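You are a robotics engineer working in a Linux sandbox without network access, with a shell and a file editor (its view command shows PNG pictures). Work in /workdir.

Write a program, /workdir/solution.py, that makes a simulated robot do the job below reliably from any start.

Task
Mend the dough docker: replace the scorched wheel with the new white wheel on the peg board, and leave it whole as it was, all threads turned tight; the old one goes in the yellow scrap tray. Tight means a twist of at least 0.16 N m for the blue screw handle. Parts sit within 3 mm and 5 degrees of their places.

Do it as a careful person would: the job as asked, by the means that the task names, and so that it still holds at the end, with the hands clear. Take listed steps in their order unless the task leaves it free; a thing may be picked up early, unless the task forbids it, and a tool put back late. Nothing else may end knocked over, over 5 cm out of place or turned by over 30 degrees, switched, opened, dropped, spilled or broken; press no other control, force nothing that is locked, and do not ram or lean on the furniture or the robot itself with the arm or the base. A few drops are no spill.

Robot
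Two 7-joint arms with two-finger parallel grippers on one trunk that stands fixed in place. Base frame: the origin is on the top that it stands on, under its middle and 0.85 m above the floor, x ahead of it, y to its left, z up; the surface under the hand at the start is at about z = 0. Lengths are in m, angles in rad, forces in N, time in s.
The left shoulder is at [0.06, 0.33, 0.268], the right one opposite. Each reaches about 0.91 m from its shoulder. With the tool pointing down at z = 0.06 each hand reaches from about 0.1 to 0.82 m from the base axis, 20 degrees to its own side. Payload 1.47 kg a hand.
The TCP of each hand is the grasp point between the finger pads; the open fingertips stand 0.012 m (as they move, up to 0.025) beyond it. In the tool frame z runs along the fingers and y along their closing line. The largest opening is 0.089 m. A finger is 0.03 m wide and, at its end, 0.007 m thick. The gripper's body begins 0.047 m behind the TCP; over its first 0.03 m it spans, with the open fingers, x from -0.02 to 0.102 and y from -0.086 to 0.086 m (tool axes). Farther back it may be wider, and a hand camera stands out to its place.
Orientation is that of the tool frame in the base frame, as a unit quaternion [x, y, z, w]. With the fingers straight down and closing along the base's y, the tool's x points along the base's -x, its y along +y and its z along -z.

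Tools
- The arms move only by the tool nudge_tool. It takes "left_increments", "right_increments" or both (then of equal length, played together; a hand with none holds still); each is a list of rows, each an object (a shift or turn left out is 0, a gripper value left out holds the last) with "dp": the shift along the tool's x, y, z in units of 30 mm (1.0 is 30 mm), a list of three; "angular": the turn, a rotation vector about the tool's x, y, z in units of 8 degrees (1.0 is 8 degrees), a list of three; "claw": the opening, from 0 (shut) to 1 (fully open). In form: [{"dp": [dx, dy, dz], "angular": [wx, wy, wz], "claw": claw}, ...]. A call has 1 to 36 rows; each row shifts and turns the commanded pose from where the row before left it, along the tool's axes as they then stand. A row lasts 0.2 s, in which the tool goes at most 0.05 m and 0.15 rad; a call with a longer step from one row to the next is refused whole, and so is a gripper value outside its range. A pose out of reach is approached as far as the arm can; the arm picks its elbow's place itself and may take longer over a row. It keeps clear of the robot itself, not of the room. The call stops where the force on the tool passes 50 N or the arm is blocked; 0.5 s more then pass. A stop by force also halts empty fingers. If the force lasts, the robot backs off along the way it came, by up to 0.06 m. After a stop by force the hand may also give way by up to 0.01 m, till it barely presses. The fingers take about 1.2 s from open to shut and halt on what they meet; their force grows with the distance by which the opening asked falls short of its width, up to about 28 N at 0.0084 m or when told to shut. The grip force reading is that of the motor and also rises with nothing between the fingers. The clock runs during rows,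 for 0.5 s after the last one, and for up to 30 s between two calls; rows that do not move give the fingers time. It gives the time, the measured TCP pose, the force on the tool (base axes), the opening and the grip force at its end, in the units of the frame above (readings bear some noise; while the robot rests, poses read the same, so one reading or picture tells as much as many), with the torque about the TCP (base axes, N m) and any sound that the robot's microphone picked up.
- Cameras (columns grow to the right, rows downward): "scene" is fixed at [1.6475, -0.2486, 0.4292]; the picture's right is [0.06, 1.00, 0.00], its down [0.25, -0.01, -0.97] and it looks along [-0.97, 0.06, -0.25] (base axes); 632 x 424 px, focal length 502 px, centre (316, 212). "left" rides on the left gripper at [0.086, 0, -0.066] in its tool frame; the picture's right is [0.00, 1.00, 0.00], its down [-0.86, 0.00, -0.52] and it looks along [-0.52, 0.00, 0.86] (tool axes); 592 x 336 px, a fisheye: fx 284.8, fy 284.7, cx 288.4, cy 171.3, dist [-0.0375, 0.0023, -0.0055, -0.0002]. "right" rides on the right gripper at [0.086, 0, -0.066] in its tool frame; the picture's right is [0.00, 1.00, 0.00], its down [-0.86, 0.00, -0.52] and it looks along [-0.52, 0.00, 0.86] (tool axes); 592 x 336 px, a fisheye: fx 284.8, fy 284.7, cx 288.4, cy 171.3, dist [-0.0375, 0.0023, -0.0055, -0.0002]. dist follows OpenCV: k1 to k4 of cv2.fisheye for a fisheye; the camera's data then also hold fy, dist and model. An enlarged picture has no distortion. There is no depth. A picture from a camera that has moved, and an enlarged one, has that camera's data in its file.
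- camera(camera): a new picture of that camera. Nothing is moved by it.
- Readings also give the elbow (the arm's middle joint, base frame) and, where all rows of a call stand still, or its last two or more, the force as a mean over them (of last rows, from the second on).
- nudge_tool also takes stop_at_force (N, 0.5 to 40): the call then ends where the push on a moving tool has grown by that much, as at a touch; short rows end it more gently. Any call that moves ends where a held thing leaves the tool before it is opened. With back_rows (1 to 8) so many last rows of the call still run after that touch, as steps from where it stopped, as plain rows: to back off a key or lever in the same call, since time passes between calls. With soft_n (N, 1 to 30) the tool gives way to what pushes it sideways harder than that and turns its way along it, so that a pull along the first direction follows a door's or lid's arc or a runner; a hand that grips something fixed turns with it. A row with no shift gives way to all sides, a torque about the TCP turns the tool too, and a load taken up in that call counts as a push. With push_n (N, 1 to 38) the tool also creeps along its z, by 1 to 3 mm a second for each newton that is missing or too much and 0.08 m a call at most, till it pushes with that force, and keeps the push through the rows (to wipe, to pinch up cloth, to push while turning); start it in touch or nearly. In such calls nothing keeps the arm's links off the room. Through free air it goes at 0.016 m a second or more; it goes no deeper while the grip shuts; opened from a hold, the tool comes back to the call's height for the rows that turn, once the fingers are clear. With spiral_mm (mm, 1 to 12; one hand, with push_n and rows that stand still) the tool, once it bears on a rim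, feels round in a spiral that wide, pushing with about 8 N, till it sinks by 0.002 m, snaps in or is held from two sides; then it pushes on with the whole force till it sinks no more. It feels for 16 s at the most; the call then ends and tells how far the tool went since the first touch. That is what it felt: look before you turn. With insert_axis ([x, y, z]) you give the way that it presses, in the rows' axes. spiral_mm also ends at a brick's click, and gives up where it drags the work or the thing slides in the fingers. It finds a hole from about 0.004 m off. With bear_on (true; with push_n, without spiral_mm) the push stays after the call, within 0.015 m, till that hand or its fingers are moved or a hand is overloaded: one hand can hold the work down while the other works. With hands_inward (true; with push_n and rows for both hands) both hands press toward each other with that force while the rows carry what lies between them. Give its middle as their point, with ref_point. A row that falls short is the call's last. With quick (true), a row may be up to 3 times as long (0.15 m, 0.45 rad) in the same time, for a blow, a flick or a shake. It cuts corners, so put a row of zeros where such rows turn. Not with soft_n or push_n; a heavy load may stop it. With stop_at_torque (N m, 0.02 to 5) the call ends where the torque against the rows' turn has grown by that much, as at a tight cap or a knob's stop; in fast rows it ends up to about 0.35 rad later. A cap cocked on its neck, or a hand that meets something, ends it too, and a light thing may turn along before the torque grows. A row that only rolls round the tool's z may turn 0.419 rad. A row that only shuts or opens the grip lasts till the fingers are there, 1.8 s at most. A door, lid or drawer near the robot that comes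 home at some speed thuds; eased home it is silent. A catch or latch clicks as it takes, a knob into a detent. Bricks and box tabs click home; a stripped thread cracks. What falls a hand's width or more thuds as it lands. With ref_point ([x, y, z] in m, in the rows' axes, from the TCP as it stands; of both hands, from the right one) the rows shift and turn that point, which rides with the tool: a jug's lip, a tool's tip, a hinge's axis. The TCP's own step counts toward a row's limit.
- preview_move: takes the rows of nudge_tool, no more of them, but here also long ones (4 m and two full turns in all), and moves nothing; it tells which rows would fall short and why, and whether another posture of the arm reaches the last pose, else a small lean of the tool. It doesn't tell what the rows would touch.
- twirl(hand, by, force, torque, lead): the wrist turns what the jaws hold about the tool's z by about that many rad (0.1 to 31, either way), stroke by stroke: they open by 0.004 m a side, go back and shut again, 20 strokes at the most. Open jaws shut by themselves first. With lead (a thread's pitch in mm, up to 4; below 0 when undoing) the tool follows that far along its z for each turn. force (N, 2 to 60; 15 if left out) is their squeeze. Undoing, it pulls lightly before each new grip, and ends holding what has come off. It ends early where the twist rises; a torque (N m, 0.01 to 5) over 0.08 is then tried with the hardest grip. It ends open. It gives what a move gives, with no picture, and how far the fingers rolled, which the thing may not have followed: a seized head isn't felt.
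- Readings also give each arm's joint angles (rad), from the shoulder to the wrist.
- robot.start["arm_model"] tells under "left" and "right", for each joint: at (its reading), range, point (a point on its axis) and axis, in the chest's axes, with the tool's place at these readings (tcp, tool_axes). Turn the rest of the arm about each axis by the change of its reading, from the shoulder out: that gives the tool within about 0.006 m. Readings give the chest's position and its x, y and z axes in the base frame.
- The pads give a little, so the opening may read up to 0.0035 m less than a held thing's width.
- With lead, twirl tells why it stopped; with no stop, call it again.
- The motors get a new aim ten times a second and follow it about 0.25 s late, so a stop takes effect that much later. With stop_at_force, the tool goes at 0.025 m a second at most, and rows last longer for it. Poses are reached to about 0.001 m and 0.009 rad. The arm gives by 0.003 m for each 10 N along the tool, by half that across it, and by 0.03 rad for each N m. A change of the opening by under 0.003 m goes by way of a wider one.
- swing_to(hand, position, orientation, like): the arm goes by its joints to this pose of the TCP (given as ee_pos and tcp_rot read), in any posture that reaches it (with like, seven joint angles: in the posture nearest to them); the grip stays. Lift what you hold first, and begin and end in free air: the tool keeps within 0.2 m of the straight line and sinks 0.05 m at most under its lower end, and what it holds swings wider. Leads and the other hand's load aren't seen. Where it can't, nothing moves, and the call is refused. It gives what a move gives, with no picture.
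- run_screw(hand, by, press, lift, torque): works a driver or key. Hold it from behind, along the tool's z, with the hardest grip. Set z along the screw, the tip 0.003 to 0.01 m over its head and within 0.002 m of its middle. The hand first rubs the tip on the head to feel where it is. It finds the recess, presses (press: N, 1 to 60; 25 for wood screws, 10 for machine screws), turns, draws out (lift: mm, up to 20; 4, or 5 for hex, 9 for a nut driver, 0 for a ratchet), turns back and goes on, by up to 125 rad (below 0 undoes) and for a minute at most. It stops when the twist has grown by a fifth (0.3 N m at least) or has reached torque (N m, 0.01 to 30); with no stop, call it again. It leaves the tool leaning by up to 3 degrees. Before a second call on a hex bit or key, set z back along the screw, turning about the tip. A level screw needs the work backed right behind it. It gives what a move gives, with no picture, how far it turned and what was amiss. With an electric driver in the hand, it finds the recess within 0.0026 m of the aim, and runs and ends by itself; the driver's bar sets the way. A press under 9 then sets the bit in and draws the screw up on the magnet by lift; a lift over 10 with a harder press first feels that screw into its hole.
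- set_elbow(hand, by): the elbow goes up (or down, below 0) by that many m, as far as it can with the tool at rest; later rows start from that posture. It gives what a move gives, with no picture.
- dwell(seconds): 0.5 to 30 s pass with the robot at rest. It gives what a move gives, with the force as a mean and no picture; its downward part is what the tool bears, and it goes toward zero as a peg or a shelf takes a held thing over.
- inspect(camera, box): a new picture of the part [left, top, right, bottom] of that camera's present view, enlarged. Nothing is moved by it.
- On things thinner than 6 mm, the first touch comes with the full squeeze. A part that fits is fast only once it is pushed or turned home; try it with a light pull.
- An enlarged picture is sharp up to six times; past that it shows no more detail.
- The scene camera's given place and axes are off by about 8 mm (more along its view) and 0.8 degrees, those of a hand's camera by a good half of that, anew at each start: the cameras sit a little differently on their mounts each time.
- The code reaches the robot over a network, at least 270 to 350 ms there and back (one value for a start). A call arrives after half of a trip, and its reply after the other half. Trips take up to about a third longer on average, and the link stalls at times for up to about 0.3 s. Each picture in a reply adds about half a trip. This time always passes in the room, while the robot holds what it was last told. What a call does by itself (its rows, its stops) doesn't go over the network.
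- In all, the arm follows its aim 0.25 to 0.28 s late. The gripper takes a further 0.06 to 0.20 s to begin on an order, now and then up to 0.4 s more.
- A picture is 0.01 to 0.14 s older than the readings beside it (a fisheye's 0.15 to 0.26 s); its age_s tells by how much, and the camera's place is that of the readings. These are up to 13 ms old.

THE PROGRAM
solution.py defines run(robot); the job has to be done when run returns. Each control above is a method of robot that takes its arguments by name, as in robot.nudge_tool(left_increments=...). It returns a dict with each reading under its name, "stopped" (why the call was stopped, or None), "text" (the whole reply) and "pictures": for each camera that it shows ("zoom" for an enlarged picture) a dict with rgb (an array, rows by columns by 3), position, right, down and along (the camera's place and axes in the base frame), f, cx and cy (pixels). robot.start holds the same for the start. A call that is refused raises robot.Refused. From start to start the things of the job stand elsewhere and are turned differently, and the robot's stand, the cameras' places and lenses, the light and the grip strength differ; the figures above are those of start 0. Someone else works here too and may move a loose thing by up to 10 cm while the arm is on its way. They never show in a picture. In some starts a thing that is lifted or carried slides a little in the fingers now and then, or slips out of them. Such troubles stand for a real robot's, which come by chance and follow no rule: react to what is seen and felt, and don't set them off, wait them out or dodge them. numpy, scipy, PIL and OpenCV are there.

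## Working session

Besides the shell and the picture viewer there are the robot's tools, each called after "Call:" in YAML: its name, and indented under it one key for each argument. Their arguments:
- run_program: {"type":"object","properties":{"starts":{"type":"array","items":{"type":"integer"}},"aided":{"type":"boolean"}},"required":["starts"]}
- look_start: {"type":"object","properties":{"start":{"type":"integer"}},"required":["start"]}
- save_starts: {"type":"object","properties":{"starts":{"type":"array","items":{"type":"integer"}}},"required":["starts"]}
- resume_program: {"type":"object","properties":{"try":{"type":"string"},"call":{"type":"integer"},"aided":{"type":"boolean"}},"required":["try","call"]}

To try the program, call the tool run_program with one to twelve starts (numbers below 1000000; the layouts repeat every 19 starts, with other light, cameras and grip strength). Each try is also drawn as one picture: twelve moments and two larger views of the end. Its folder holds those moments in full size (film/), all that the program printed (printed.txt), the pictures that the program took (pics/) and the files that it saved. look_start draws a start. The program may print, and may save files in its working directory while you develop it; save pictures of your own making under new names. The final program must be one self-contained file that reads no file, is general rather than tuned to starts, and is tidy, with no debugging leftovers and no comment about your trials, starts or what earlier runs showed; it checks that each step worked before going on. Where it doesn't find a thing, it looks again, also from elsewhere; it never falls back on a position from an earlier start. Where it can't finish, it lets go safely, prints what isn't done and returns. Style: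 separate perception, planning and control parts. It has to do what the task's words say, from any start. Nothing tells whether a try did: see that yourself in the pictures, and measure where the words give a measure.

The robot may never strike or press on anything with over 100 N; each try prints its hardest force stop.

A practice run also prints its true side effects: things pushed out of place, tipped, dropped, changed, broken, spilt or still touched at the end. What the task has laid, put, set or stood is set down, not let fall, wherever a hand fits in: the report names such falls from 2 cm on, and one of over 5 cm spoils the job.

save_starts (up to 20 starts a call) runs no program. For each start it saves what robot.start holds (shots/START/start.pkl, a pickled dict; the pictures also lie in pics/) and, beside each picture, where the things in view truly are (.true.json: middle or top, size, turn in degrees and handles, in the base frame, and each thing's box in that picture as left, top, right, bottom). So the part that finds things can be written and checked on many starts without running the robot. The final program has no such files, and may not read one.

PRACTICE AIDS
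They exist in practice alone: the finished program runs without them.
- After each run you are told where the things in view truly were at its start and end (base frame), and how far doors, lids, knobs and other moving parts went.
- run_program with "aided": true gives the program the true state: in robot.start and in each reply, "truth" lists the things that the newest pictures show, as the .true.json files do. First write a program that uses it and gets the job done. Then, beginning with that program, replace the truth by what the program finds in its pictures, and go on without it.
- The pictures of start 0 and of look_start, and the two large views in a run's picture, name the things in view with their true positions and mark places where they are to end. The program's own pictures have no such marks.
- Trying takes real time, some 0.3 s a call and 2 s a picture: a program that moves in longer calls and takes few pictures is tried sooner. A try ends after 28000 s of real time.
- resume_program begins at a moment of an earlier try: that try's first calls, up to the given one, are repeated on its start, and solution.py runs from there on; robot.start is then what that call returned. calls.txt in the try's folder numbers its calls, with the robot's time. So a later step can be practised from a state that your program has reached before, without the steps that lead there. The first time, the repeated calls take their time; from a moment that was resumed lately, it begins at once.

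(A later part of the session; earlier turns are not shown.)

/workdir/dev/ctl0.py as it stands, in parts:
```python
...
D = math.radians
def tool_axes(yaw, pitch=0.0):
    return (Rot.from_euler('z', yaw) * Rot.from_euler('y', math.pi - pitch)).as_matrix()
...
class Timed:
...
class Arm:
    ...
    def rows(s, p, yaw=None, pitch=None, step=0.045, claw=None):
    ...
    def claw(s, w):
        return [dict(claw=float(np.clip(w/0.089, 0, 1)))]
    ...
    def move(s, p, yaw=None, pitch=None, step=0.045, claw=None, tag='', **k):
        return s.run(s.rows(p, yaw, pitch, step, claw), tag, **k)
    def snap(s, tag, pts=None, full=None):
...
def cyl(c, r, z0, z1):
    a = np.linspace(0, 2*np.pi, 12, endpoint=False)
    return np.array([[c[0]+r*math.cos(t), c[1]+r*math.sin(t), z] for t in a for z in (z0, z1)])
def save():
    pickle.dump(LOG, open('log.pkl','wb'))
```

View /workdir/tmp/a.png

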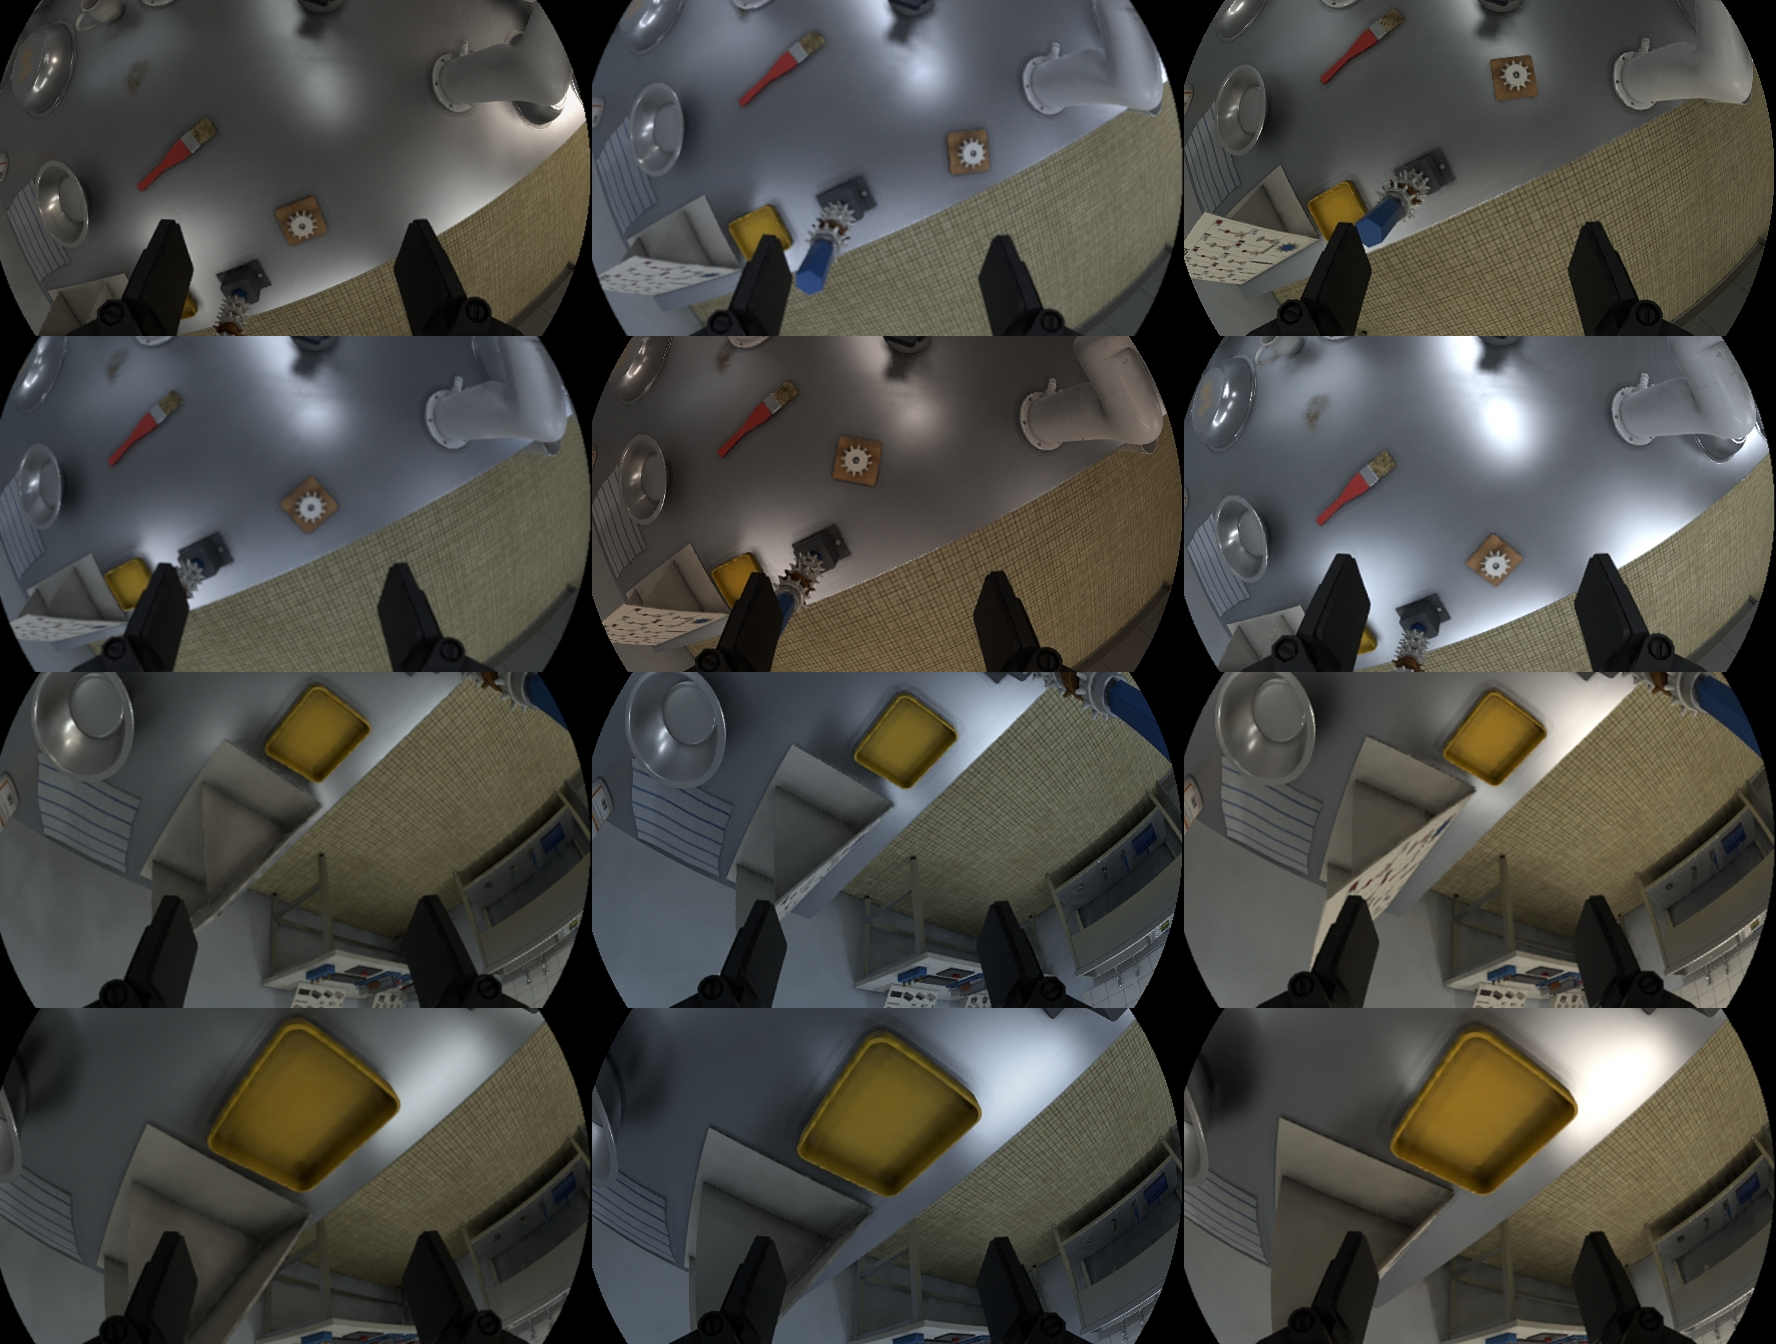

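View /workdir/tmp/b.png

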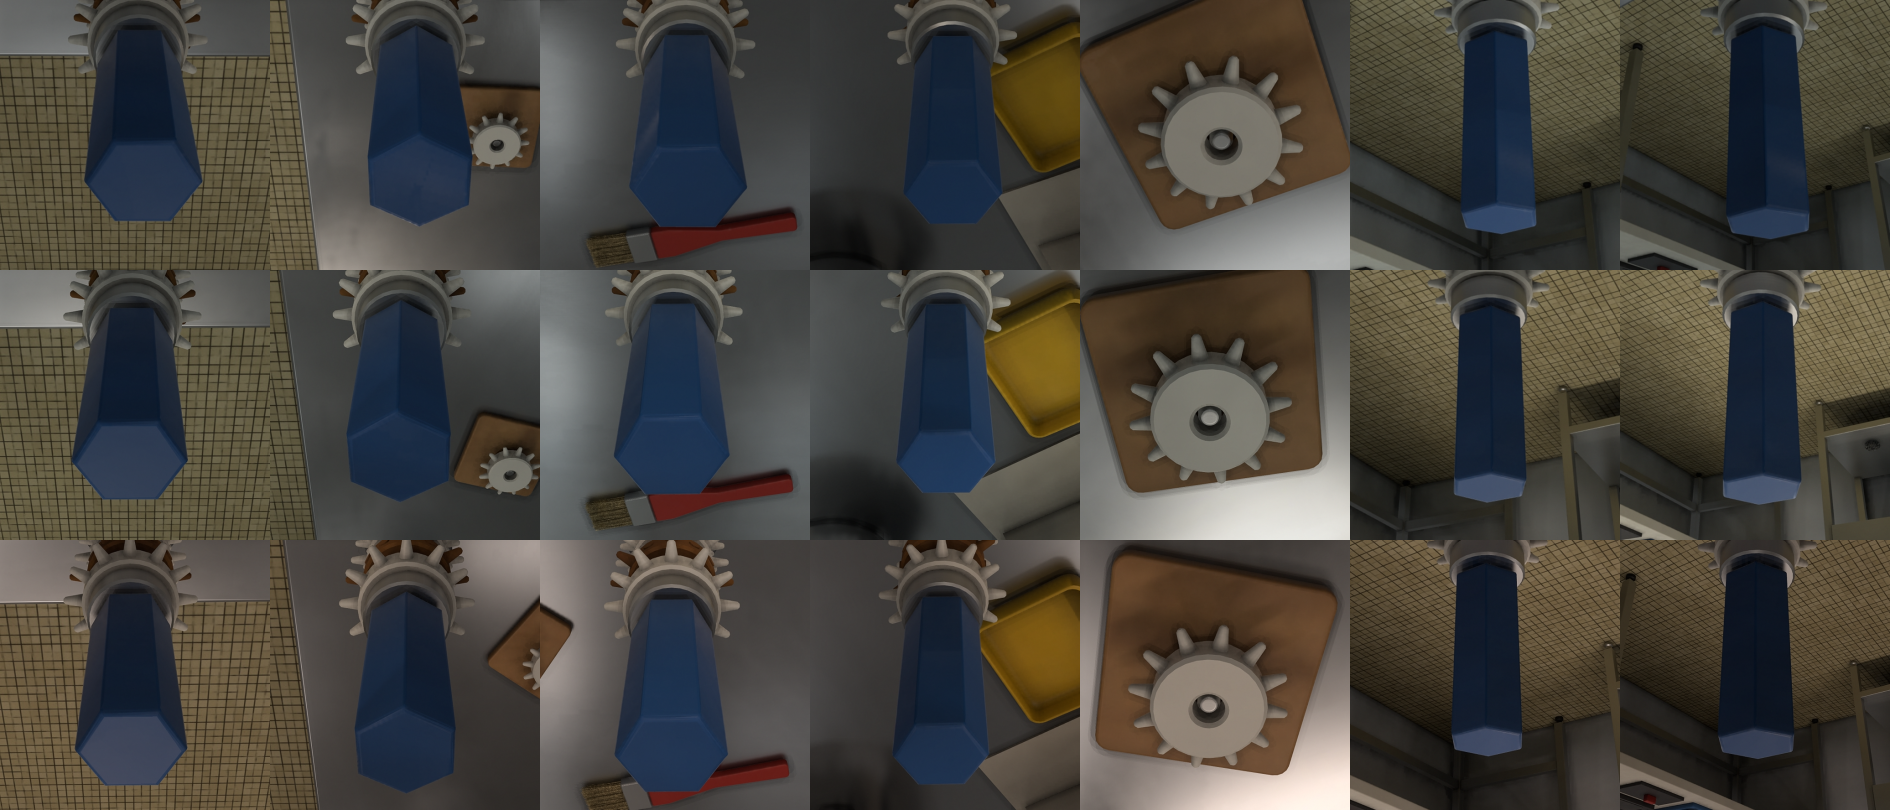

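```bash
cd /workdir; cat > dev/e4.py <<'E'
import sys
def tipz(w):
    return 0.012 + math.sqrt(0.055**2-(0.035465-(0.089-w)/2)**2)-0.04204
def run(robot):
    out = sys.stdout; sys.stdout = open('log.txt','w',buffering=1)
    robot = Timed(robot)
    tr = robot.start['truth']
    h = np.array([t for t in tr if t['name']=='blue screw handle'][0]['centre']); h[:2] = np.round(h[:2]/0.00707107)*0.00707107
    nw = np.array([t for t in tr if t['name']=='white wheel' and t['centre'][2]<0.05][0]['centre'])
    tray = np.array([t for t in tr if t['name']=='docker scrap'][0]['top'])
    L, Rr = Arm(robot,'left'), Arm(robot,'right')
    mount = {}
    for a in (L,Rr):
        p = robot.start['pictures'][a.name]; mount[a.name] = (a.R.T@(p['position']-a.p), [a.R.T@p[k] for k in ('right','down','along')], p)
    def zoom(a, tag, pts):
        t,ax,p = mount[a.name]
        a.full = dict(p, position=a.p+a.R@t, right=a.R@ax[0], down=a.R@ax[1], along=a.R@ax[2])
        return a.snap(tag, pts)
    def near(r, name, p):
        c = [t for t in r['truth'] if t['name']==name and 'centre' in t]
        c = [t for t in c if (t['centre'][2]<0.06)==(p[2]<0.06)]
        t = min(c, key=lambda t: np.linalg.norm(np.array(t['centre'])-p)); print('  truth', name, t['centre'], t['yaw'], t['tilt']); return t
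    def settle(a, p, yaw=None, pitch=None, claw=None, tag='settle', step=0.045):
        p = np.array(p)
        a.run(a.rows(p, yaw, pitch, claw=claw, step=step)+[{}]*2, tag)
        for i in range(2):
            if np.linalg.norm(a.p-p) < 0.0006: break
            a.run(a.rows(a.cp+0.8*(p-a.p))+[{}]*2, ' fix')
    def guard(a, dz, f=3, step=0.0012, tag='guard'):
        off = a.cp-a.p
        r = a.move(a.cp+[0,0,dz], step=step, stop_at_force=f, tag=tag)
        if r['stopped']: a.cp[2] = a.p[2]
        return bool(r['stopped'])
    # parking
    g = np.array([[x,y] for x in np.arange(0.16,0.55,0.01) for y in np.arange(-0.2,0.3,0.01)])
    br = h[:2]+[-0.198,-0.212]; u = np.array([math.cos(D(147)),math.sin(D(147))])
    dbr = np.linalg.norm(g-br-np.clip((g-br)@u,-.105,.105)[:,None]*u,axis=1)
    dist = lambda p: np.linalg.norm(g-np.array(p)[:2],axis=1)
    ok = (dbr>0.06)&(dist(h)>0.15)&(dist(nw)>0.11)&((g-h[:2])@[.707,.707]<0.03)&(dist([0,0])>0.19)&(dist([.06,.33])>0.24)&(dist([.06,.33])<0.62)&(dist([.06,-.33])>0.22)&(dist(tray)>0.15)
    spots = {}
    for n in ('collar','wheel','spacer','handle'):
        o = ok.copy()
        for s in spots.values(): o &= dist(s) > (0.12 if n=='handle' else 0.085)
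        spots[n] = g[o][np.argmin(dist(h)[o])]
    print(spots)
    parts = dict(collar=('steel collar',0.034,0.215,0.012), wheel=('white wheel',0.054,0.2012,0.0138), spacer=('red spacer',0.026,0.1892,0.012), new=('white wheel',0.054,0.1754,0.0138))
    Y = D(60)
    try:
        Rr.move([0.22,-0.36,0.42], D(-30))
        settle(L,[h[0],h[1],0.345], D(15), claw=0.044)
        print(L.r['text'])
        y0 = min((D(135+60*k) for k in range(-5,5)), key=lambda y: abs(y-(L.yaw-L.q[6]-D(150))))
        print('y0', math.degrees(y0))
        L.move(L.cp, y0)
        settle(L,[h[0],h[1],0.292], step=0.03)
        for i in range(12):
            L.run(L.claw(0 if i==0 else 0.021),'close') if i==0 else None
            if i==0:
                for k in range(4): L.run(L.rows(L.cp, L.yaw+D(4)),'break')
            L.run((L.claw(0.021) if i else [])+L.rows(L.cp+[0,0,0.00104], y0+D(300)),'stroke')
            if i>=6:
                z = L.cp[2]
                if not guard(L,0.004,3,0.001,'pull'): break
                L.cp[2]=z
            L.run(L.claw(0.042)+L.rows(L.cp,y0),'back')
        L.run(L.claw(0)+L.rows(L.cp+[0,0,0.02],step=0.01),'lift')
        r = zoom(L,'hand_handle',cyl(h,0.017,0.25,0.33)); t = near(r,'blue screw handle',h); hb = L.p[2]-t['foot_top_z'][0]
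        s = spots['handle']
        L.run(L.rows([s[0],s[1],L.cp[2]],step=0.035)+L.rows(L.cp,Y)+L.rows([s[0],s[1],hb+0.008],step=0.035)+[{}],'carry')
        guard(L,-0.014); L.run(L.claw(0.045)+L.rows([s[0],s[1],0.15],step=0.03),'leave')
        L.run([{}]*2); L.snap('table_handle_full'); zoom(L,'table_handle',cyl(s,0.02,0,0.075))
        for n in ('collar','wheel','spacer'):
            name,w,z0,H = parts[n]; tz = tipz(w)+0.002
            L.run(L.rows([L.cp[0],L.cp[1],0.29],Y,claw=w+0.018))
            settle(L,[h[0],h[1],0.29]); zoom(L,'stack_'+n,cyl(h,0.03,z0,0.245))
            settle(L,[h[0],h[1],z0+tz],step=0.02)
            L.run(L.claw(0),'close'); r=zoom(L,'gripped_'+n,cyl(h,0.03,z0,z0+H)); near(r,name,np.array([h[0],h[1],z0+H/2]))
            L.run(L.rows([L.cp[0],L.cp[1],0.26+tz],step=0.012)+[{}],'lift'); r=zoom(L,'hand_'+n,cyl(h,0.03,0.26,0.26+H)); near(r,name,np.array([h[0],h[1],0.26+H/2]))
            s = spots[n]
            L.run(L.rows([s[0],s[1],L.cp[2]],step=0.035)+L.rows([s[0],s[1],tz+0.008],step=0.035)+[{}],'carry')
            guard(L,-0.014); L.run(L.claw(w+0.018)+L.rows([s[0],s[1],0.10],step=0.03)+[{}]*2,'leave')
            L.snap('table_'+n+'_full'); near(zoom(L,'table_'+n,cyl(s,0.035,0,H)),name,np.array([s[0],s[1],0.007]))
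        L.run(L.rows([L.cp[0],L.cp[1],0.33],claw=0.089)+L.rows([0.33,0.06,0.43], D(20), D(-22))+[{}]*2); L.snap('overview')
        L.move([0.22,0.36,0.42], D(40), 0)
        P = D(15); zc = 0.1823; ax = tool_axes(0,P)[:,2]; off = -ax*0.0165
        settle(Rr,np.array([h[0],h[1],0.275])+off, 0, P, claw=0.074); zoom(Rr,'stack_scorched',cyl(h,0.03,0.175,0.245))
        settle(Rr,np.array([h[0],h[1],zc+0.008])+off,step=0.02); guard(Rr,-0.008)
        Rr.run(Rr.claw(0),'close'); near(zoom(Rr,'gripped_scorched',cyl(h,0.03,0.175,0.19)),'scorched wheel',h)
        Rr.run(Rr.rows(Rr.cp+[0,0,0.088],step=0.012)+[{}],'lift'); near(zoom(Rr,'hand_scorched',cyl(h,0.03,0.263,0.277)),'scorched wheel',h)
        off = -tool_axes(D(-30),P)[:,2]*0.0165
        Rr.run(Rr.rows(np.array([tray[0],tray[1],0.27])+off,D(-30),step=0.035)+Rr.rows(np.array([tray[0],tray[1],0.11])+off,step=0.035)+[{}]*2,'carry'); r=Rr.snap('tray_full')
        tray = np.array([t for t in r['truth'] if t['name']=='docker scrap'][0]['top']); print(tray)
        Rr.run(Rr.rows(np.array([tray[0],tray[1],0.022])+off,step=0.03)+[{}]); guard(Rr,-0.016)
        Rr.run(Rr.claw(0.068)+Rr.rows(Rr.cp+[0,0,0.1],step=0.03)+[{}]*2,'leave'); near(Rr.snap('tray_done'),'scorched wheel',tray)
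        Rr.run(Rr.rows(Rr.cp+[0,0,0.2])+Rr.rows([0.22,-0.36,0.42],D(-30),0))
        spots['new'] = nw[:2]
        for n in ('new','spacer','wheel','collar'):
            name,w,z0,H = parts[n]; tz = tipz(w)+0.002; s = spots[n]; zb = 0.02 if n=='new' else 0.0
            L.run(L.rows([L.cp[0],L.cp[1],max(L.cp[2],0.29)],claw=w+0.018)+L.rows([s[0],s[1],0.29],Y)+L.rows([s[0],s[1],0.10+zb])+[{}]*2)
            for k in range(3):
                t = near(L.snap('again_'+n+'_full'),name,np.array([s[0],s[1],zb+H/2])); s = np.array(t['centre'][:2])
                yaw = Y + D((t['yaw']+15-60+15)%30-15) if 'wheel' in name else Y
                settle(L,[s[0],s[1],zb+tz],yaw,step=0.03)
                t = near(zoom(L,'between_'+n,cyl(s,0.03,zb,zb+H)),name,np.array([s[0],s[1],zb+H/2]))
                if np.linalg.norm(t['centre'][:2]-s)<0.002: break
                s = np.array(t['centre'][:2]); L.move(L.cp+[0,0,0.08]); L.run(L.rows([s[0],s[1],0.10+zb])+[{}]*2)
            L.run(L.claw(0),'close')
            L.run(L.rows(L.cp+[0,0,0.02],step=0.01)+L.rows([s[0],s[1],0.26+tz],step=0.035),'lift')
            settle(L,[h[0],h[1],0.253+tz],Y,step=0.035)
            t = near(zoom(L,'over_'+n,cyl(h,0.03,0.24,0.253+H)),name,np.array([h[0],h[1],0.253+H/2]))
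            d = h[:2]-t['centre'][:2]
            if np.linalg.norm(d)>0.001: L.move(L.cp+[d[0],d[1],0])
            if not guard(L,z0+tz+0.006-L.cp[2],6,0.004,'thread'): guard(L,-0.010)
            L.run(L.claw(w+0.018)+L.rows([L.cp[0],L.cp[1],0.29],step=0.025)+[{}]*2,'leave')
            near(zoom(L,'done_'+n,cyl(h,0.03,z0,0.245)),name,np.array([h[0],h[1],z0+H/2]))
        s = spots['handle']
        L.run(L.rows([s[0],s[1],0.29],Y,claw=0.044)+L.rows([s[0],s[1],0.15])+[{}]*2)
        t = near(L.snap('again_handle_full'),'blue screw handle',np.array([s[0],s[1],0.037])); s = t['centre']
        yaw = Y + D((t['yaw']-60+30)%60-30)
        settle(L,[s[0],s[1],0.15],yaw); settle(L,[s[0],s[1],0.062],step=0.03); zoom(L,'between_handle',cyl(s,0.017,0,0.074))
        L.run(L.claw(0),'close')
        L.run(L.rows([s[0],s[1],0.325],step=0.035)+L.rows([h[0],h[1],0.325],step=0.035),'carry')
        L.move(L.cp,y0+D(300)); settle(L,[h[0],h[1],0.312])
        t = near(zoom(L,'over_handle',cyl(h,0.017,0.24,0.32)),'blue screw handle',h)
        d = h[:2]-t['centre'][:2]
        if np.linalg.norm(d)>0.001: L.move(L.cp+[d[0],d[1],0])
        guard(L,-0.018,3,0.001,'seat')
        L.run(L.rows(L.cp+[0,0,-0.001])+[{}]*2,'press')
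        for i in range(12):
            ya = L.yaw
            r = L.run(L.rows(L.cp+[0,0,-0.00104], y0) if i<7 else sum((L.rows(L.cp+[0,0,-0.00104/30], ya-D(10)*(k+1)) for k in range(30)),[]),'stroke',stop_at_torque=0.12)
            if r['stopped']:
                y = math.atan2(-L.R[1,0],-L.R[0,0]); y += round((y0+D(150)-y)/(2*math.pi))*2*math.pi; L.yaw = y; L.cp[2] = L.p[2]; print('yaw', math.degrees(y))
                L.run([{}]*3,'hold')
                for k in range(14):
                    r = L.run(L.rows(L.cp,L.yaw-D(3))+[{}]*2,'tighten')
                    if abs(r['left_torque'][2])>0.27: break
                break
            if i<2:
                z = L.cp[2]; e = guard(L,0.004,3,0.001,'pull'); print('engaged', e)
                if not e:
                    guard(L,-0.008,3,0.001,'seat'); L.run(L.rows(L.cp,y0+D(300))); L.run(L.rows(L.cp+[0,0,-0.002])+[{}]*2,'press'); continue
            L.run(L.claw(0.042)+L.rows(L.cp,y0+D(300))+L.claw(0),'back')
        L.run(L.claw(0.05)+L.rows([L.cp[0],L.cp[1],0.345],step=0.02)+[{}]*2,'leave')
        near(zoom(L,'done_handle',cyl(h,0.03,0.2,0.304)),'blue screw handle',h)
    finally:
        save(); sys.stdout = out; print(robot.info)
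E
cat dev/ctl0.py dev/e4.py > solution.py; python3 -c "import ast;ast.parse(open('solution.py').read())"
```

```text
(no output)
```

Call:
run_program:
  starts: [13,10,15,16,6,7]
  aided: true

```text
start 13: the program crashed; ended at 222 s after 107 calls; force stops 0; side effects: docker scrap was pushed out of place; docker scrap is still touched; picture: runs/007_start13/film.png
truly, at the start (base frame, m): white wheel middle [0.537, -0.014, 0.105], turned 135.0 degrees; red spacer middle [0.537, -0.014, 0.118], turned 135.0 degrees; white wheel middle [0.537, -0.014, 0.131], turned 135.0 degrees; red spacer middle [0.537, -0.014, 0.144], turned 135.0 degrees; white wheel middle [0.537, -0.014, 0.157], turned 135.0 degrees; red spacer middle [0.537, -0.014, 0.169], turned 135.0 degrees; white wheel middle [0.366, 0.027, 0.027], turned 152.0 degrees; red spacer middle [0.537, -0.014, 0.195], turned 135.0 degrees; white wheel middle [0.537, -0.014, 0.208], turned 135.0 degrees; steel collar middle [0.537, -0.014, 0.221], turned 135.0 degrees; blue screw handle middle [0.537, -0.014, 0.267], turned 135.0 degrees; scorched wheel middle [0.537, -0.014, 0.182], turned 135.0 degrees; docker scrap top [0.672, -0.163, 0.004], turned 135.0 degrees
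truly, at the end (base frame, m): white wheel middle [0.537, -0.014, 0.105], turned 137.0 degrees; red spacer middle [0.537, -0.014, 0.118], turned 137.0 degrees; white wheel middle [0.537, -0.014, 0.131], turned 137.0 degrees; red spacer middle [0.537, -0.014, 0.144], turned 137.0 degrees; white wheel middle [0.537, -0.014, 0.157], turned 137.0 degrees; red spacer middle [0.537, -0.014, 0.17], turned 137.0 degrees; white wheel middle [0.366, 0.027, 0.027], turned 152.0 degrees; red spacer middle [0.351, -0.091, 0.006], turned 137.0 degrees; white wheel middle [0.451, 0.11, 0.007], turned 137.0 degrees; steel collar middle [0.431, -0.121, 0.006], turned 137.0 degrees; blue screw handle middle [0.329, 0.138, 0.037], turned 120.0 degrees; scorched wheel middle [0.668, -0.162, 0.11], turned 107.0 degrees; docker scrap top [0.671, -0.164, 0.103], turned 135.0 degrees; yellow scrap tray middle [0.671, -0.164, 0.112], turned 135.0 degrees; docker spindle middle [0.537, -0.014, 0.128], turned 137.0 degrees; dough docker leaflet middle [0.868, -0.42, 0.133], turned 138.0 degrees
[107 camera real 1.7 sim 0.0 tot 1017]
Traceback (most recent call last):
  File "solution.py", line 168, in run
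    Rr.run(Rr.claw(0.068)+Rr.rows(Rr.cp+[0,0,0.1],step=0.03)+[{}]*2,'leave'); near(Rr.snap('tray_done'),'scorched wheel',tray)
                                                                              ~~~~^^^^^^^^^^^^^^^^^^^^^^^^^^^^^^^^^^^^^^^^^^^^
  File "solution.py", line 96, in near
    t = min(c, key=lambda t: np.linalg.norm(np.array(t['centre'])-p)); print('  truth', name, t['centre'], t['yaw'], t['tilt']); return t
ValueError: min() iterable argument is empty

start 10: the program crashed; ended at 209 s after 102 calls; force stops 0; side effects: docker scrap was pushed out of place; docker scrap is still touched; picture: runs/007_start10/film.png
truly, at the start (base frame, m): white wheel middle [0.608, 0.057, 0.105], turned 135.0 degrees; red spacer middle [0.608, 0.057, 0.118], turned 135.0 degrees; white wheel middle [0.608, 0.057, 0.131], turned 135.0 degrees; red spacer middle [0.608, 0.057, 0.144], turned 135.0 degrees; white wheel middle [0.608, 0.057, 0.157], turned 135.0 degrees; red spacer middle [0.608, 0.057, 0.169], turned 135.0 degrees; white wheel middle [0.442, 0.152, 0.027], turned 160.0 degrees; red spacer middle [0.608, 0.057, 0.195], turned 135.0 degrees; white wheel middle [0.608, 0.057, 0.208], turned 135.0 degrees; steel collar middle [0.608, 0.057, 0.221], turned 135.0 degrees; blue screw handle middle [0.608, 0.057, 0.267], turned 135.0 degrees; scorched wheel middle [0.608, 0.057, 0.182], turned 135.0 degrees; docker scrap top [0.742, -0.092, 0.004], turned 135.0 degrees
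truly, at the end (base frame, m): white wheel middle [0.608, 0.057, 0.105], turned 138.0 degrees; red spacer middle [0.608, 0.057, 0.118], turned 138.0 degrees; white wheel middle [0.608, 0.057, 0.131], turned 138.0 degrees; red spacer middle [0.608, 0.057, 0.144], turned 138.0 degrees; white wheel middle [0.608, 0.057, 0.157], turned 138.0 degrees; white wheel middle [0.442, 0.152, 0.027], turned 160.0 degrees; red spacer middle [0.41, -0.04, 0.006], turned 137.0 degrees; white wheel middle [0.5, -0.05, 0.007], turned 137.0 degrees; steel collar middle [0.46, 0.03, 0.006], turned 138.0 degrees; blue screw handle middle [0.35, 0.08, 0.037], turned 120.0 degrees; scorched wheel middle [0.744, -0.086, 0.111], turned 108.0 degrees; docker scrap top [0.743, -0.091, 0.104], turned 135.0 degrees; yellow scrap tray middle [0.743, -0.091, 0.113], turned 135.0 degrees; docker spindle middle [0.608, 0.057, 0.128], turned 138.0 degrees; dough docker leaflet middle [0.938, -0.329, 0.133], turned 131.0 degrees; pastry brush middle [0.41, -0.156, 0.005], turned 147.0 degrees
[102 camera real 1.9 sim 0.0 tot 958]
Traceback (most recent call last):
  File "solution.py", line 168, in run
    Rr.run(Rr.claw(0.068)+Rr.rows(Rr.cp+[0,0,0.1],step=0.03)+[{}]*2,'leave'); near(Rr.snap('tray_done'),'scorched wheel',tray)
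                                                                              ~~~~^^^^^^^^^^^^^^^^^^^^^^^^^^^^^^^^^^^^^^^^^^^^
  File "solution.py", line 96, in near
    t = min(c, key=lambda t: np.linalg.norm(np.array(t['centre'])-p)); print('  truth', name, t['centre'], t['yaw'], t['tilt']); return t
ValueError: min() iterable argument is empty

start 15: the program crashed; ended at 219 s after 107 calls; force stops 0; side effects: docker scrap was pushed out of place; docker scrap is still touched; picture: runs/007_start15/film.png
truly, at the start (base frame, m): white wheel middle [0.396, -0.014, 0.105], turned 135.0 degrees; red spacer middle [0.396, -0.014, 0.118], turned 135.0 degrees; white wheel middle [0.396, -0.014, 0.131], turned 135.0 degrees; red spacer middle [0.396, -0.014, 0.144], turned 135.0 degrees; white wheel middle [0.396, -0.014, 0.157], turned 135.0 degrees; red spacer middle [0.396, -0.014, 0.169], turned 135.0 degrees; white wheel middle [0.167, 0.083, 0.027], turned 119.0 degrees; red spacer middle [0.396, -0.014, 0.195], turned 135.0 degrees; white wheel middle [0.396, -0.014, 0.208], turned 135.0 degrees; steel collar middle [0.396, -0.014, 0.221], turned 135.0 degrees; blue screw handle middle [0.396, -0.014, 0.267], turned 135.0 degrees; scorched wheel middle [0.396, -0.014, 0.182], turned 135.0 degrees; docker scrap top [0.53, -0.163, 0.004], turned 135.0 degrees; docker spindle middle [0.396, -0.014, 0.128], turned 135.0 degrees; pastry brush middle [0.198, -0.226, 0.005], turned 147.0 degrees
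truly, at the end (base frame, m): white wheel middle [0.396, -0.015, 0.105], turned 136.0 degrees; red spacer middle [0.396, -0.015, 0.118], turned 136.0 degrees; white wheel middle [0.396, -0.015, 0.131], turned 136.0 degrees; red spacer middle [0.396, -0.015, 0.144], turned 136.0 degrees; white wheel middle [0.396, -0.015, 0.157], turned 136.0 degrees; red spacer middle [0.396, -0.015, 0.17], turned 136.0 degrees; white wheel middle [0.167, 0.083, 0.027], turned 119.0 degrees; red spacer middle [0.309, 0.11, 0.006], turned 137.0 degrees; white wheel middle [0.25, -0.049, 0.007], turned 136.0 degrees; steel collar middle [0.359, -0.16, 0.006], turned 137.0 degrees; blue screw handle middle [0.24, -0.168, 0.037], turned 180.0 degrees; scorched wheel middle [0.524, -0.167, 0.11], turned 107.0 degrees; docker scrap top [0.527, -0.167, 0.103], turned 135.0 degrees; yellow scrap tray middle [0.527, -0.167, 0.112], turned 135.0 degrees; docker spindle middle [0.396, -0.014, 0.128], turned 136.0 degrees; dough docker leaflet middle [0.71, -0.414, 0.133], turned 138.0 degrees
[107 camera real 2.2 sim 0.0 tot 955]
Traceback (most recent call last):
  File "solution.py", line 168, in run
    Rr.run(Rr.claw(0.068)+Rr.rows(Rr.cp+[0,0,0.1],step=0.03)+[{}]*2,'leave'); near(Rr.snap('tray_done'),'scorched wheel',tray)
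                                                                              ~~~~^^^^^^^^^^^^^^^^^^^^^^^^^^^^^^^^^^^^^^^^^^^^
  File "solution.py", line 96, in near
    t = min(c, key=lambda t: np.linalg.norm(np.array(t['centre'])-p)); print('  truth', name, t['centre'], t['yaw'], t['tilt']); return t
ValueError: min() iterable argument is empty

start 16: the program crashed; ended at 216 s after 108 calls; force stops 0; side effects: docker scrap was pushed out of place; docker scrap is still touched; picture: runs/007_start16/film.png
truly, at the start (base frame, m): white wheel middle [0.502, -0.05, 0.105], turned 135.0 degrees; red spacer middle [0.502, -0.05, 0.118], turned 135.0 degrees; white wheel middle [0.502, -0.05, 0.131], turned 135.0 degrees; red spacer middle [0.502, -0.05, 0.144], turned 135.0 degrees; white wheel middle [0.502, -0.05, 0.157], turned 135.0 degrees; red spacer middle [0.502, -0.05, 0.169], turned 135.0 degrees; white wheel middle [0.335, 0.11, 0.027], turned 152.0 degrees; red spacer middle [0.502, -0.05, 0.195], turned 135.0 degrees; white wheel middle [0.502, -0.05, 0.208], turned 135.0 degrees; steel collar middle [0.502, -0.05, 0.221], turned 135.0 degrees; blue screw handle middle [0.502, -0.05, 0.267], turned 135.0 degrees; scorched wheel middle [0.502, -0.05, 0.182], turned 135.0 degrees; docker scrap top [0.636, -0.198, 0.004], turned 135.0 degrees; docker spindle middle [0.502, -0.05, 0.128], turned 135.0 degrees; peg board middle [0.335, 0.11, 0.015], turned 152.0 degrees
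truly, at the end (base frame, m): white wheel middle [0.502, -0.049, 0.105], turned 135.0 degrees; red spacer middle [0.502, -0.049, 0.118], turned 135.0 degrees; white wheel middle [0.502, -0.049, 0.131], turned 135.0 degrees; red spacer middle [0.502, -0.049, 0.144], turned 135.0 degrees; white wheel middle [0.502, -0.049, 0.157], turned 135.0 degrees; red spacer middle [0.502, -0.049, 0.17], turned 135.0 degrees; white wheel middle [0.335, 0.11, 0.027], turned 152.0 degrees; red spacer middle [0.35, -0.089, 0.006], turned 135.0 degrees; white wheel middle [0.36, 0.0, 0.007], turned 135.0 degrees; steel collar middle [0.401, -0.161, 0.006], turned 135.0 degrees; blue screw handle middle [0.239, -0.04, 0.037], turned 120.0 degrees; scorched wheel middle [0.63, -0.205, 0.109], turned 106.0 degrees; docker scrap top [0.632, -0.201, 0.102], turned 135.0 degrees; yellow scrap tray middle [0.632, -0.201, 0.111], turned 135.0 degrees; docker spindle middle [0.502, -0.049, 0.128], turned 135.0 degrees; dough docker leaflet middle [0.83, -0.422, 0.133], turned 133.0 degrees
[108 camera real 2.7 sim 0.0 tot 980]
Traceback (most recent call last):
  File "solution.py", line 168, in run
    Rr.run(Rr.claw(0.068)+Rr.rows(Rr.cp+[0,0,0.1],step=0.03)+[{}]*2,'leave'); near(Rr.snap('tray_done'),'scorched wheel',tray)
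                                                                              ~~~~^^^^^^^^^^^^^^^^^^^^^^^^^^^^^^^^^^^^^^^^^^^^
  File "solution.py", line 96, in near
    t = min(c, key=lambda t: np.linalg.norm(np.array(t['centre'])-p)); print('  truth', name, t['centre'], t['yaw'], t['tilt']); return t
ValueError: min() iterable argument is empty

start 6: the program crashed; ended at 217 s after 106 calls; force stops 0; side effects: docker scrap was pushed out of place; docker scrap is still touched; picture: runs/007_start6/film.png
truly, at the start (base frame, m): white wheel middle [0.467, -0.014, 0.105], turned 135.0 degrees; red spacer middle [0.467, -0.014, 0.118], turned 135.0 degrees; white wheel middle [0.467, -0.014, 0.131], turned 135.0 degrees; red spacer middle [0.467, -0.014, 0.144], turned 135.0 degrees; white wheel middle [0.467, -0.014, 0.157], turned 135.0 degrees; red spacer middle [0.467, -0.014, 0.169], turned 135.0 degrees; white wheel middle [0.281, -0.001, 0.027], turned 99.0 degrees; red spacer middle [0.467, -0.014, 0.195], turned 135.0 degrees; white wheel middle [0.467, -0.014, 0.208], turned 135.0 degrees; steel collar middle [0.467, -0.014, 0.221], turned 135.0 degrees; blue screw handle middle [0.467, -0.014, 0.267], turned 135.0 degrees; scorched wheel middle [0.467, -0.014, 0.182], turned 135.0 degrees; docker scrap top [0.601, -0.163, 0.004], turned 135.0 degrees; docker spindle middle [0.467, -0.014, 0.128], turned 135.0 degrees
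truly, at the end (base frame, m): white wheel middle [0.467, -0.014, 0.105], turned 137.0 degrees; red spacer middle [0.467, -0.014, 0.118], turned 137.0 degrees; white wheel middle [0.467, -0.014, 0.131], turned 137.0 degrees; red spacer middle [0.467, -0.014, 0.144], turned 137.0 degrees; white wheel middle [0.467, -0.014, 0.157], turned 137.0 degrees; red spacer middle [0.467, -0.014, 0.17], turned 137.0 degrees; white wheel middle [0.281, -0.001, 0.027], turned 99.0 degrees; red spacer middle [0.29, 0.109, 0.006], turned 137.0 degrees; white wheel middle [0.38, 0.11, 0.007], turned 137.0 degrees; steel collar middle [0.36, -0.121, 0.006], turned 137.0 degrees; blue screw handle middle [0.241, -0.109, 0.037], turned 120.0 degrees; scorched wheel middle [0.601, -0.163, 0.11], turned 108.0 degrees; docker scrap top [0.601, -0.164, 0.103], turned 135.0 degrees; yellow scrap tray middle [0.601, -0.164, 0.112], turned 135.0 degrees; docker spindle middle [0.467, -0.014, 0.128], turned 137.0 degrees; dough docker leaflet middle [0.796, -0.393, 0.133], turned 137.0 degrees
[106 camera real 2.1 sim 0.0 tot 990]
Traceback (most recent call last):
  File "solution.py", line 168, in run
    Rr.run(Rr.claw(0.068)+Rr.rows(Rr.cp+[0,0,0.1],step=0.03)+[{}]*2,'leave'); near(Rr.snap('tray_done'),'scorched wheel',tray)
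                                                                              ~~~~^^^^^^^^^^^^^^^^^^^^^^^^^^^^^^^^^^^^^^^^^^^^
  File "solution.py", line 96, in near
    t = min(c, key=lambda t: np.linalg.norm(np.array(t['centre'])-p)); print('  truth', name, t['centre'], t['yaw'], t['tilt']); return t
ValueError: min() iterable argument is empty

start 7: the program crashed; ended at 208 s after 101 calls; force stops 0; side effects: docker scrap was pushed out of place; docker scrap is still touched; picture: runs/007_start7/film.png
truly, at the start (base frame, m): white wheel middle [0.431, 0.021, 0.105], turned 135.0 degrees; red spacer middle [0.431, 0.021, 0.118], turned 135.0 degrees; white wheel middle [0.431, 0.021, 0.131], turned 135.0 degrees; red spacer middle [0.431, 0.021, 0.144], turned 135.0 degrees; white wheel middle [0.431, 0.021, 0.157], turned 135.0 degrees; red spacer middle [0.431, 0.021, 0.169], turned 135.0 degrees; white wheel middle [0.26, 0.209, 0.027], turned 118.0 degrees; red spacer middle [0.431, 0.021, 0.195], turned 135.0 degrees; white wheel middle [0.431, 0.021, 0.208], turned 135.0 degrees; steel collar middle [0.431, 0.021, 0.221], turned 135.0 degrees; blue screw handle middle [0.431, 0.021, 0.267], turned 135.0 degrees; scorched wheel middle [0.431, 0.021, 0.182], turned 135.0 degrees; docker scrap top [0.566, -0.127, 0.004], turned 135.0 degrees; docker spindle middle [0.431, 0.021, 0.128], turned 135.0 degrees; peg board middle [0.26, 0.209, 0.015], turned 118.0 degrees
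truly, at the end (base frame, m): white wheel middle [0.431, 0.021, 0.105], turned 138.0 degrees; red spacer middle [0.431, 0.021, 0.118], turned 138.0 degrees; white wheel middle [0.431, 0.021, 0.131], turned 138.0 degrees; red spacer middle [0.431, 0.021, 0.144], turned 138.0 degrees; white wheel middle [0.431, 0.021, 0.157], turned 138.0 degrees; red spacer middle [0.432, 0.022, 0.17], turned 137.0 degrees; white wheel middle [0.26, 0.209, 0.027], turned 118.0 degrees; red spacer middle [0.31, 0.109, 0.006], turned 137.0 degrees; white wheel middle [0.29, -0.03, 0.007], turned 137.0 degrees; steel collar middle [0.38, -0.121, 0.006], turned 138.0 degrees; blue screw handle middle [0.2, 0.05, 0.037], turned 119.0 degrees; scorched wheel middle [0.563, -0.127, 0.11], turned 108.0 degrees; docker scrap top [0.564, -0.129, 0.103], turned 135.0 degrees; yellow scrap tray middle [0.564, -0.129, 0.112], turned 135.0 degrees; docker spindle middle [0.431, 0.021, 0.128], turned 138.0 degrees; dough docker leaflet middle [0.753, -0.378, 0.133], turned 133.0 degrees
[101 camera real 1.9 sim 0.0 tot 894]
Traceback (most recent call last):
  File "solution.py", line 168, in run
    Rr.run(Rr.claw(0.068)+Rr.rows(Rr.cp+[0,0,0.1],step=0.03)+[{}]*2,'leave'); near(Rr.snap('tray_done'),'scorched wheel',tray)
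                                                                              ~~~~^^^^^^^^^^^^^^^^^^^^^^^^^^^^^^^^^^^^^^^^^^^^
  File "solution.py", line 96, in near
    t = min(c, key=lambda t: np.linalg.norm(np.array(t['centre'])-p)); print('  truth', name, t['centre'], t['yaw'], t['tilt']); return t
ValueError: min() iterable argument is empty
```

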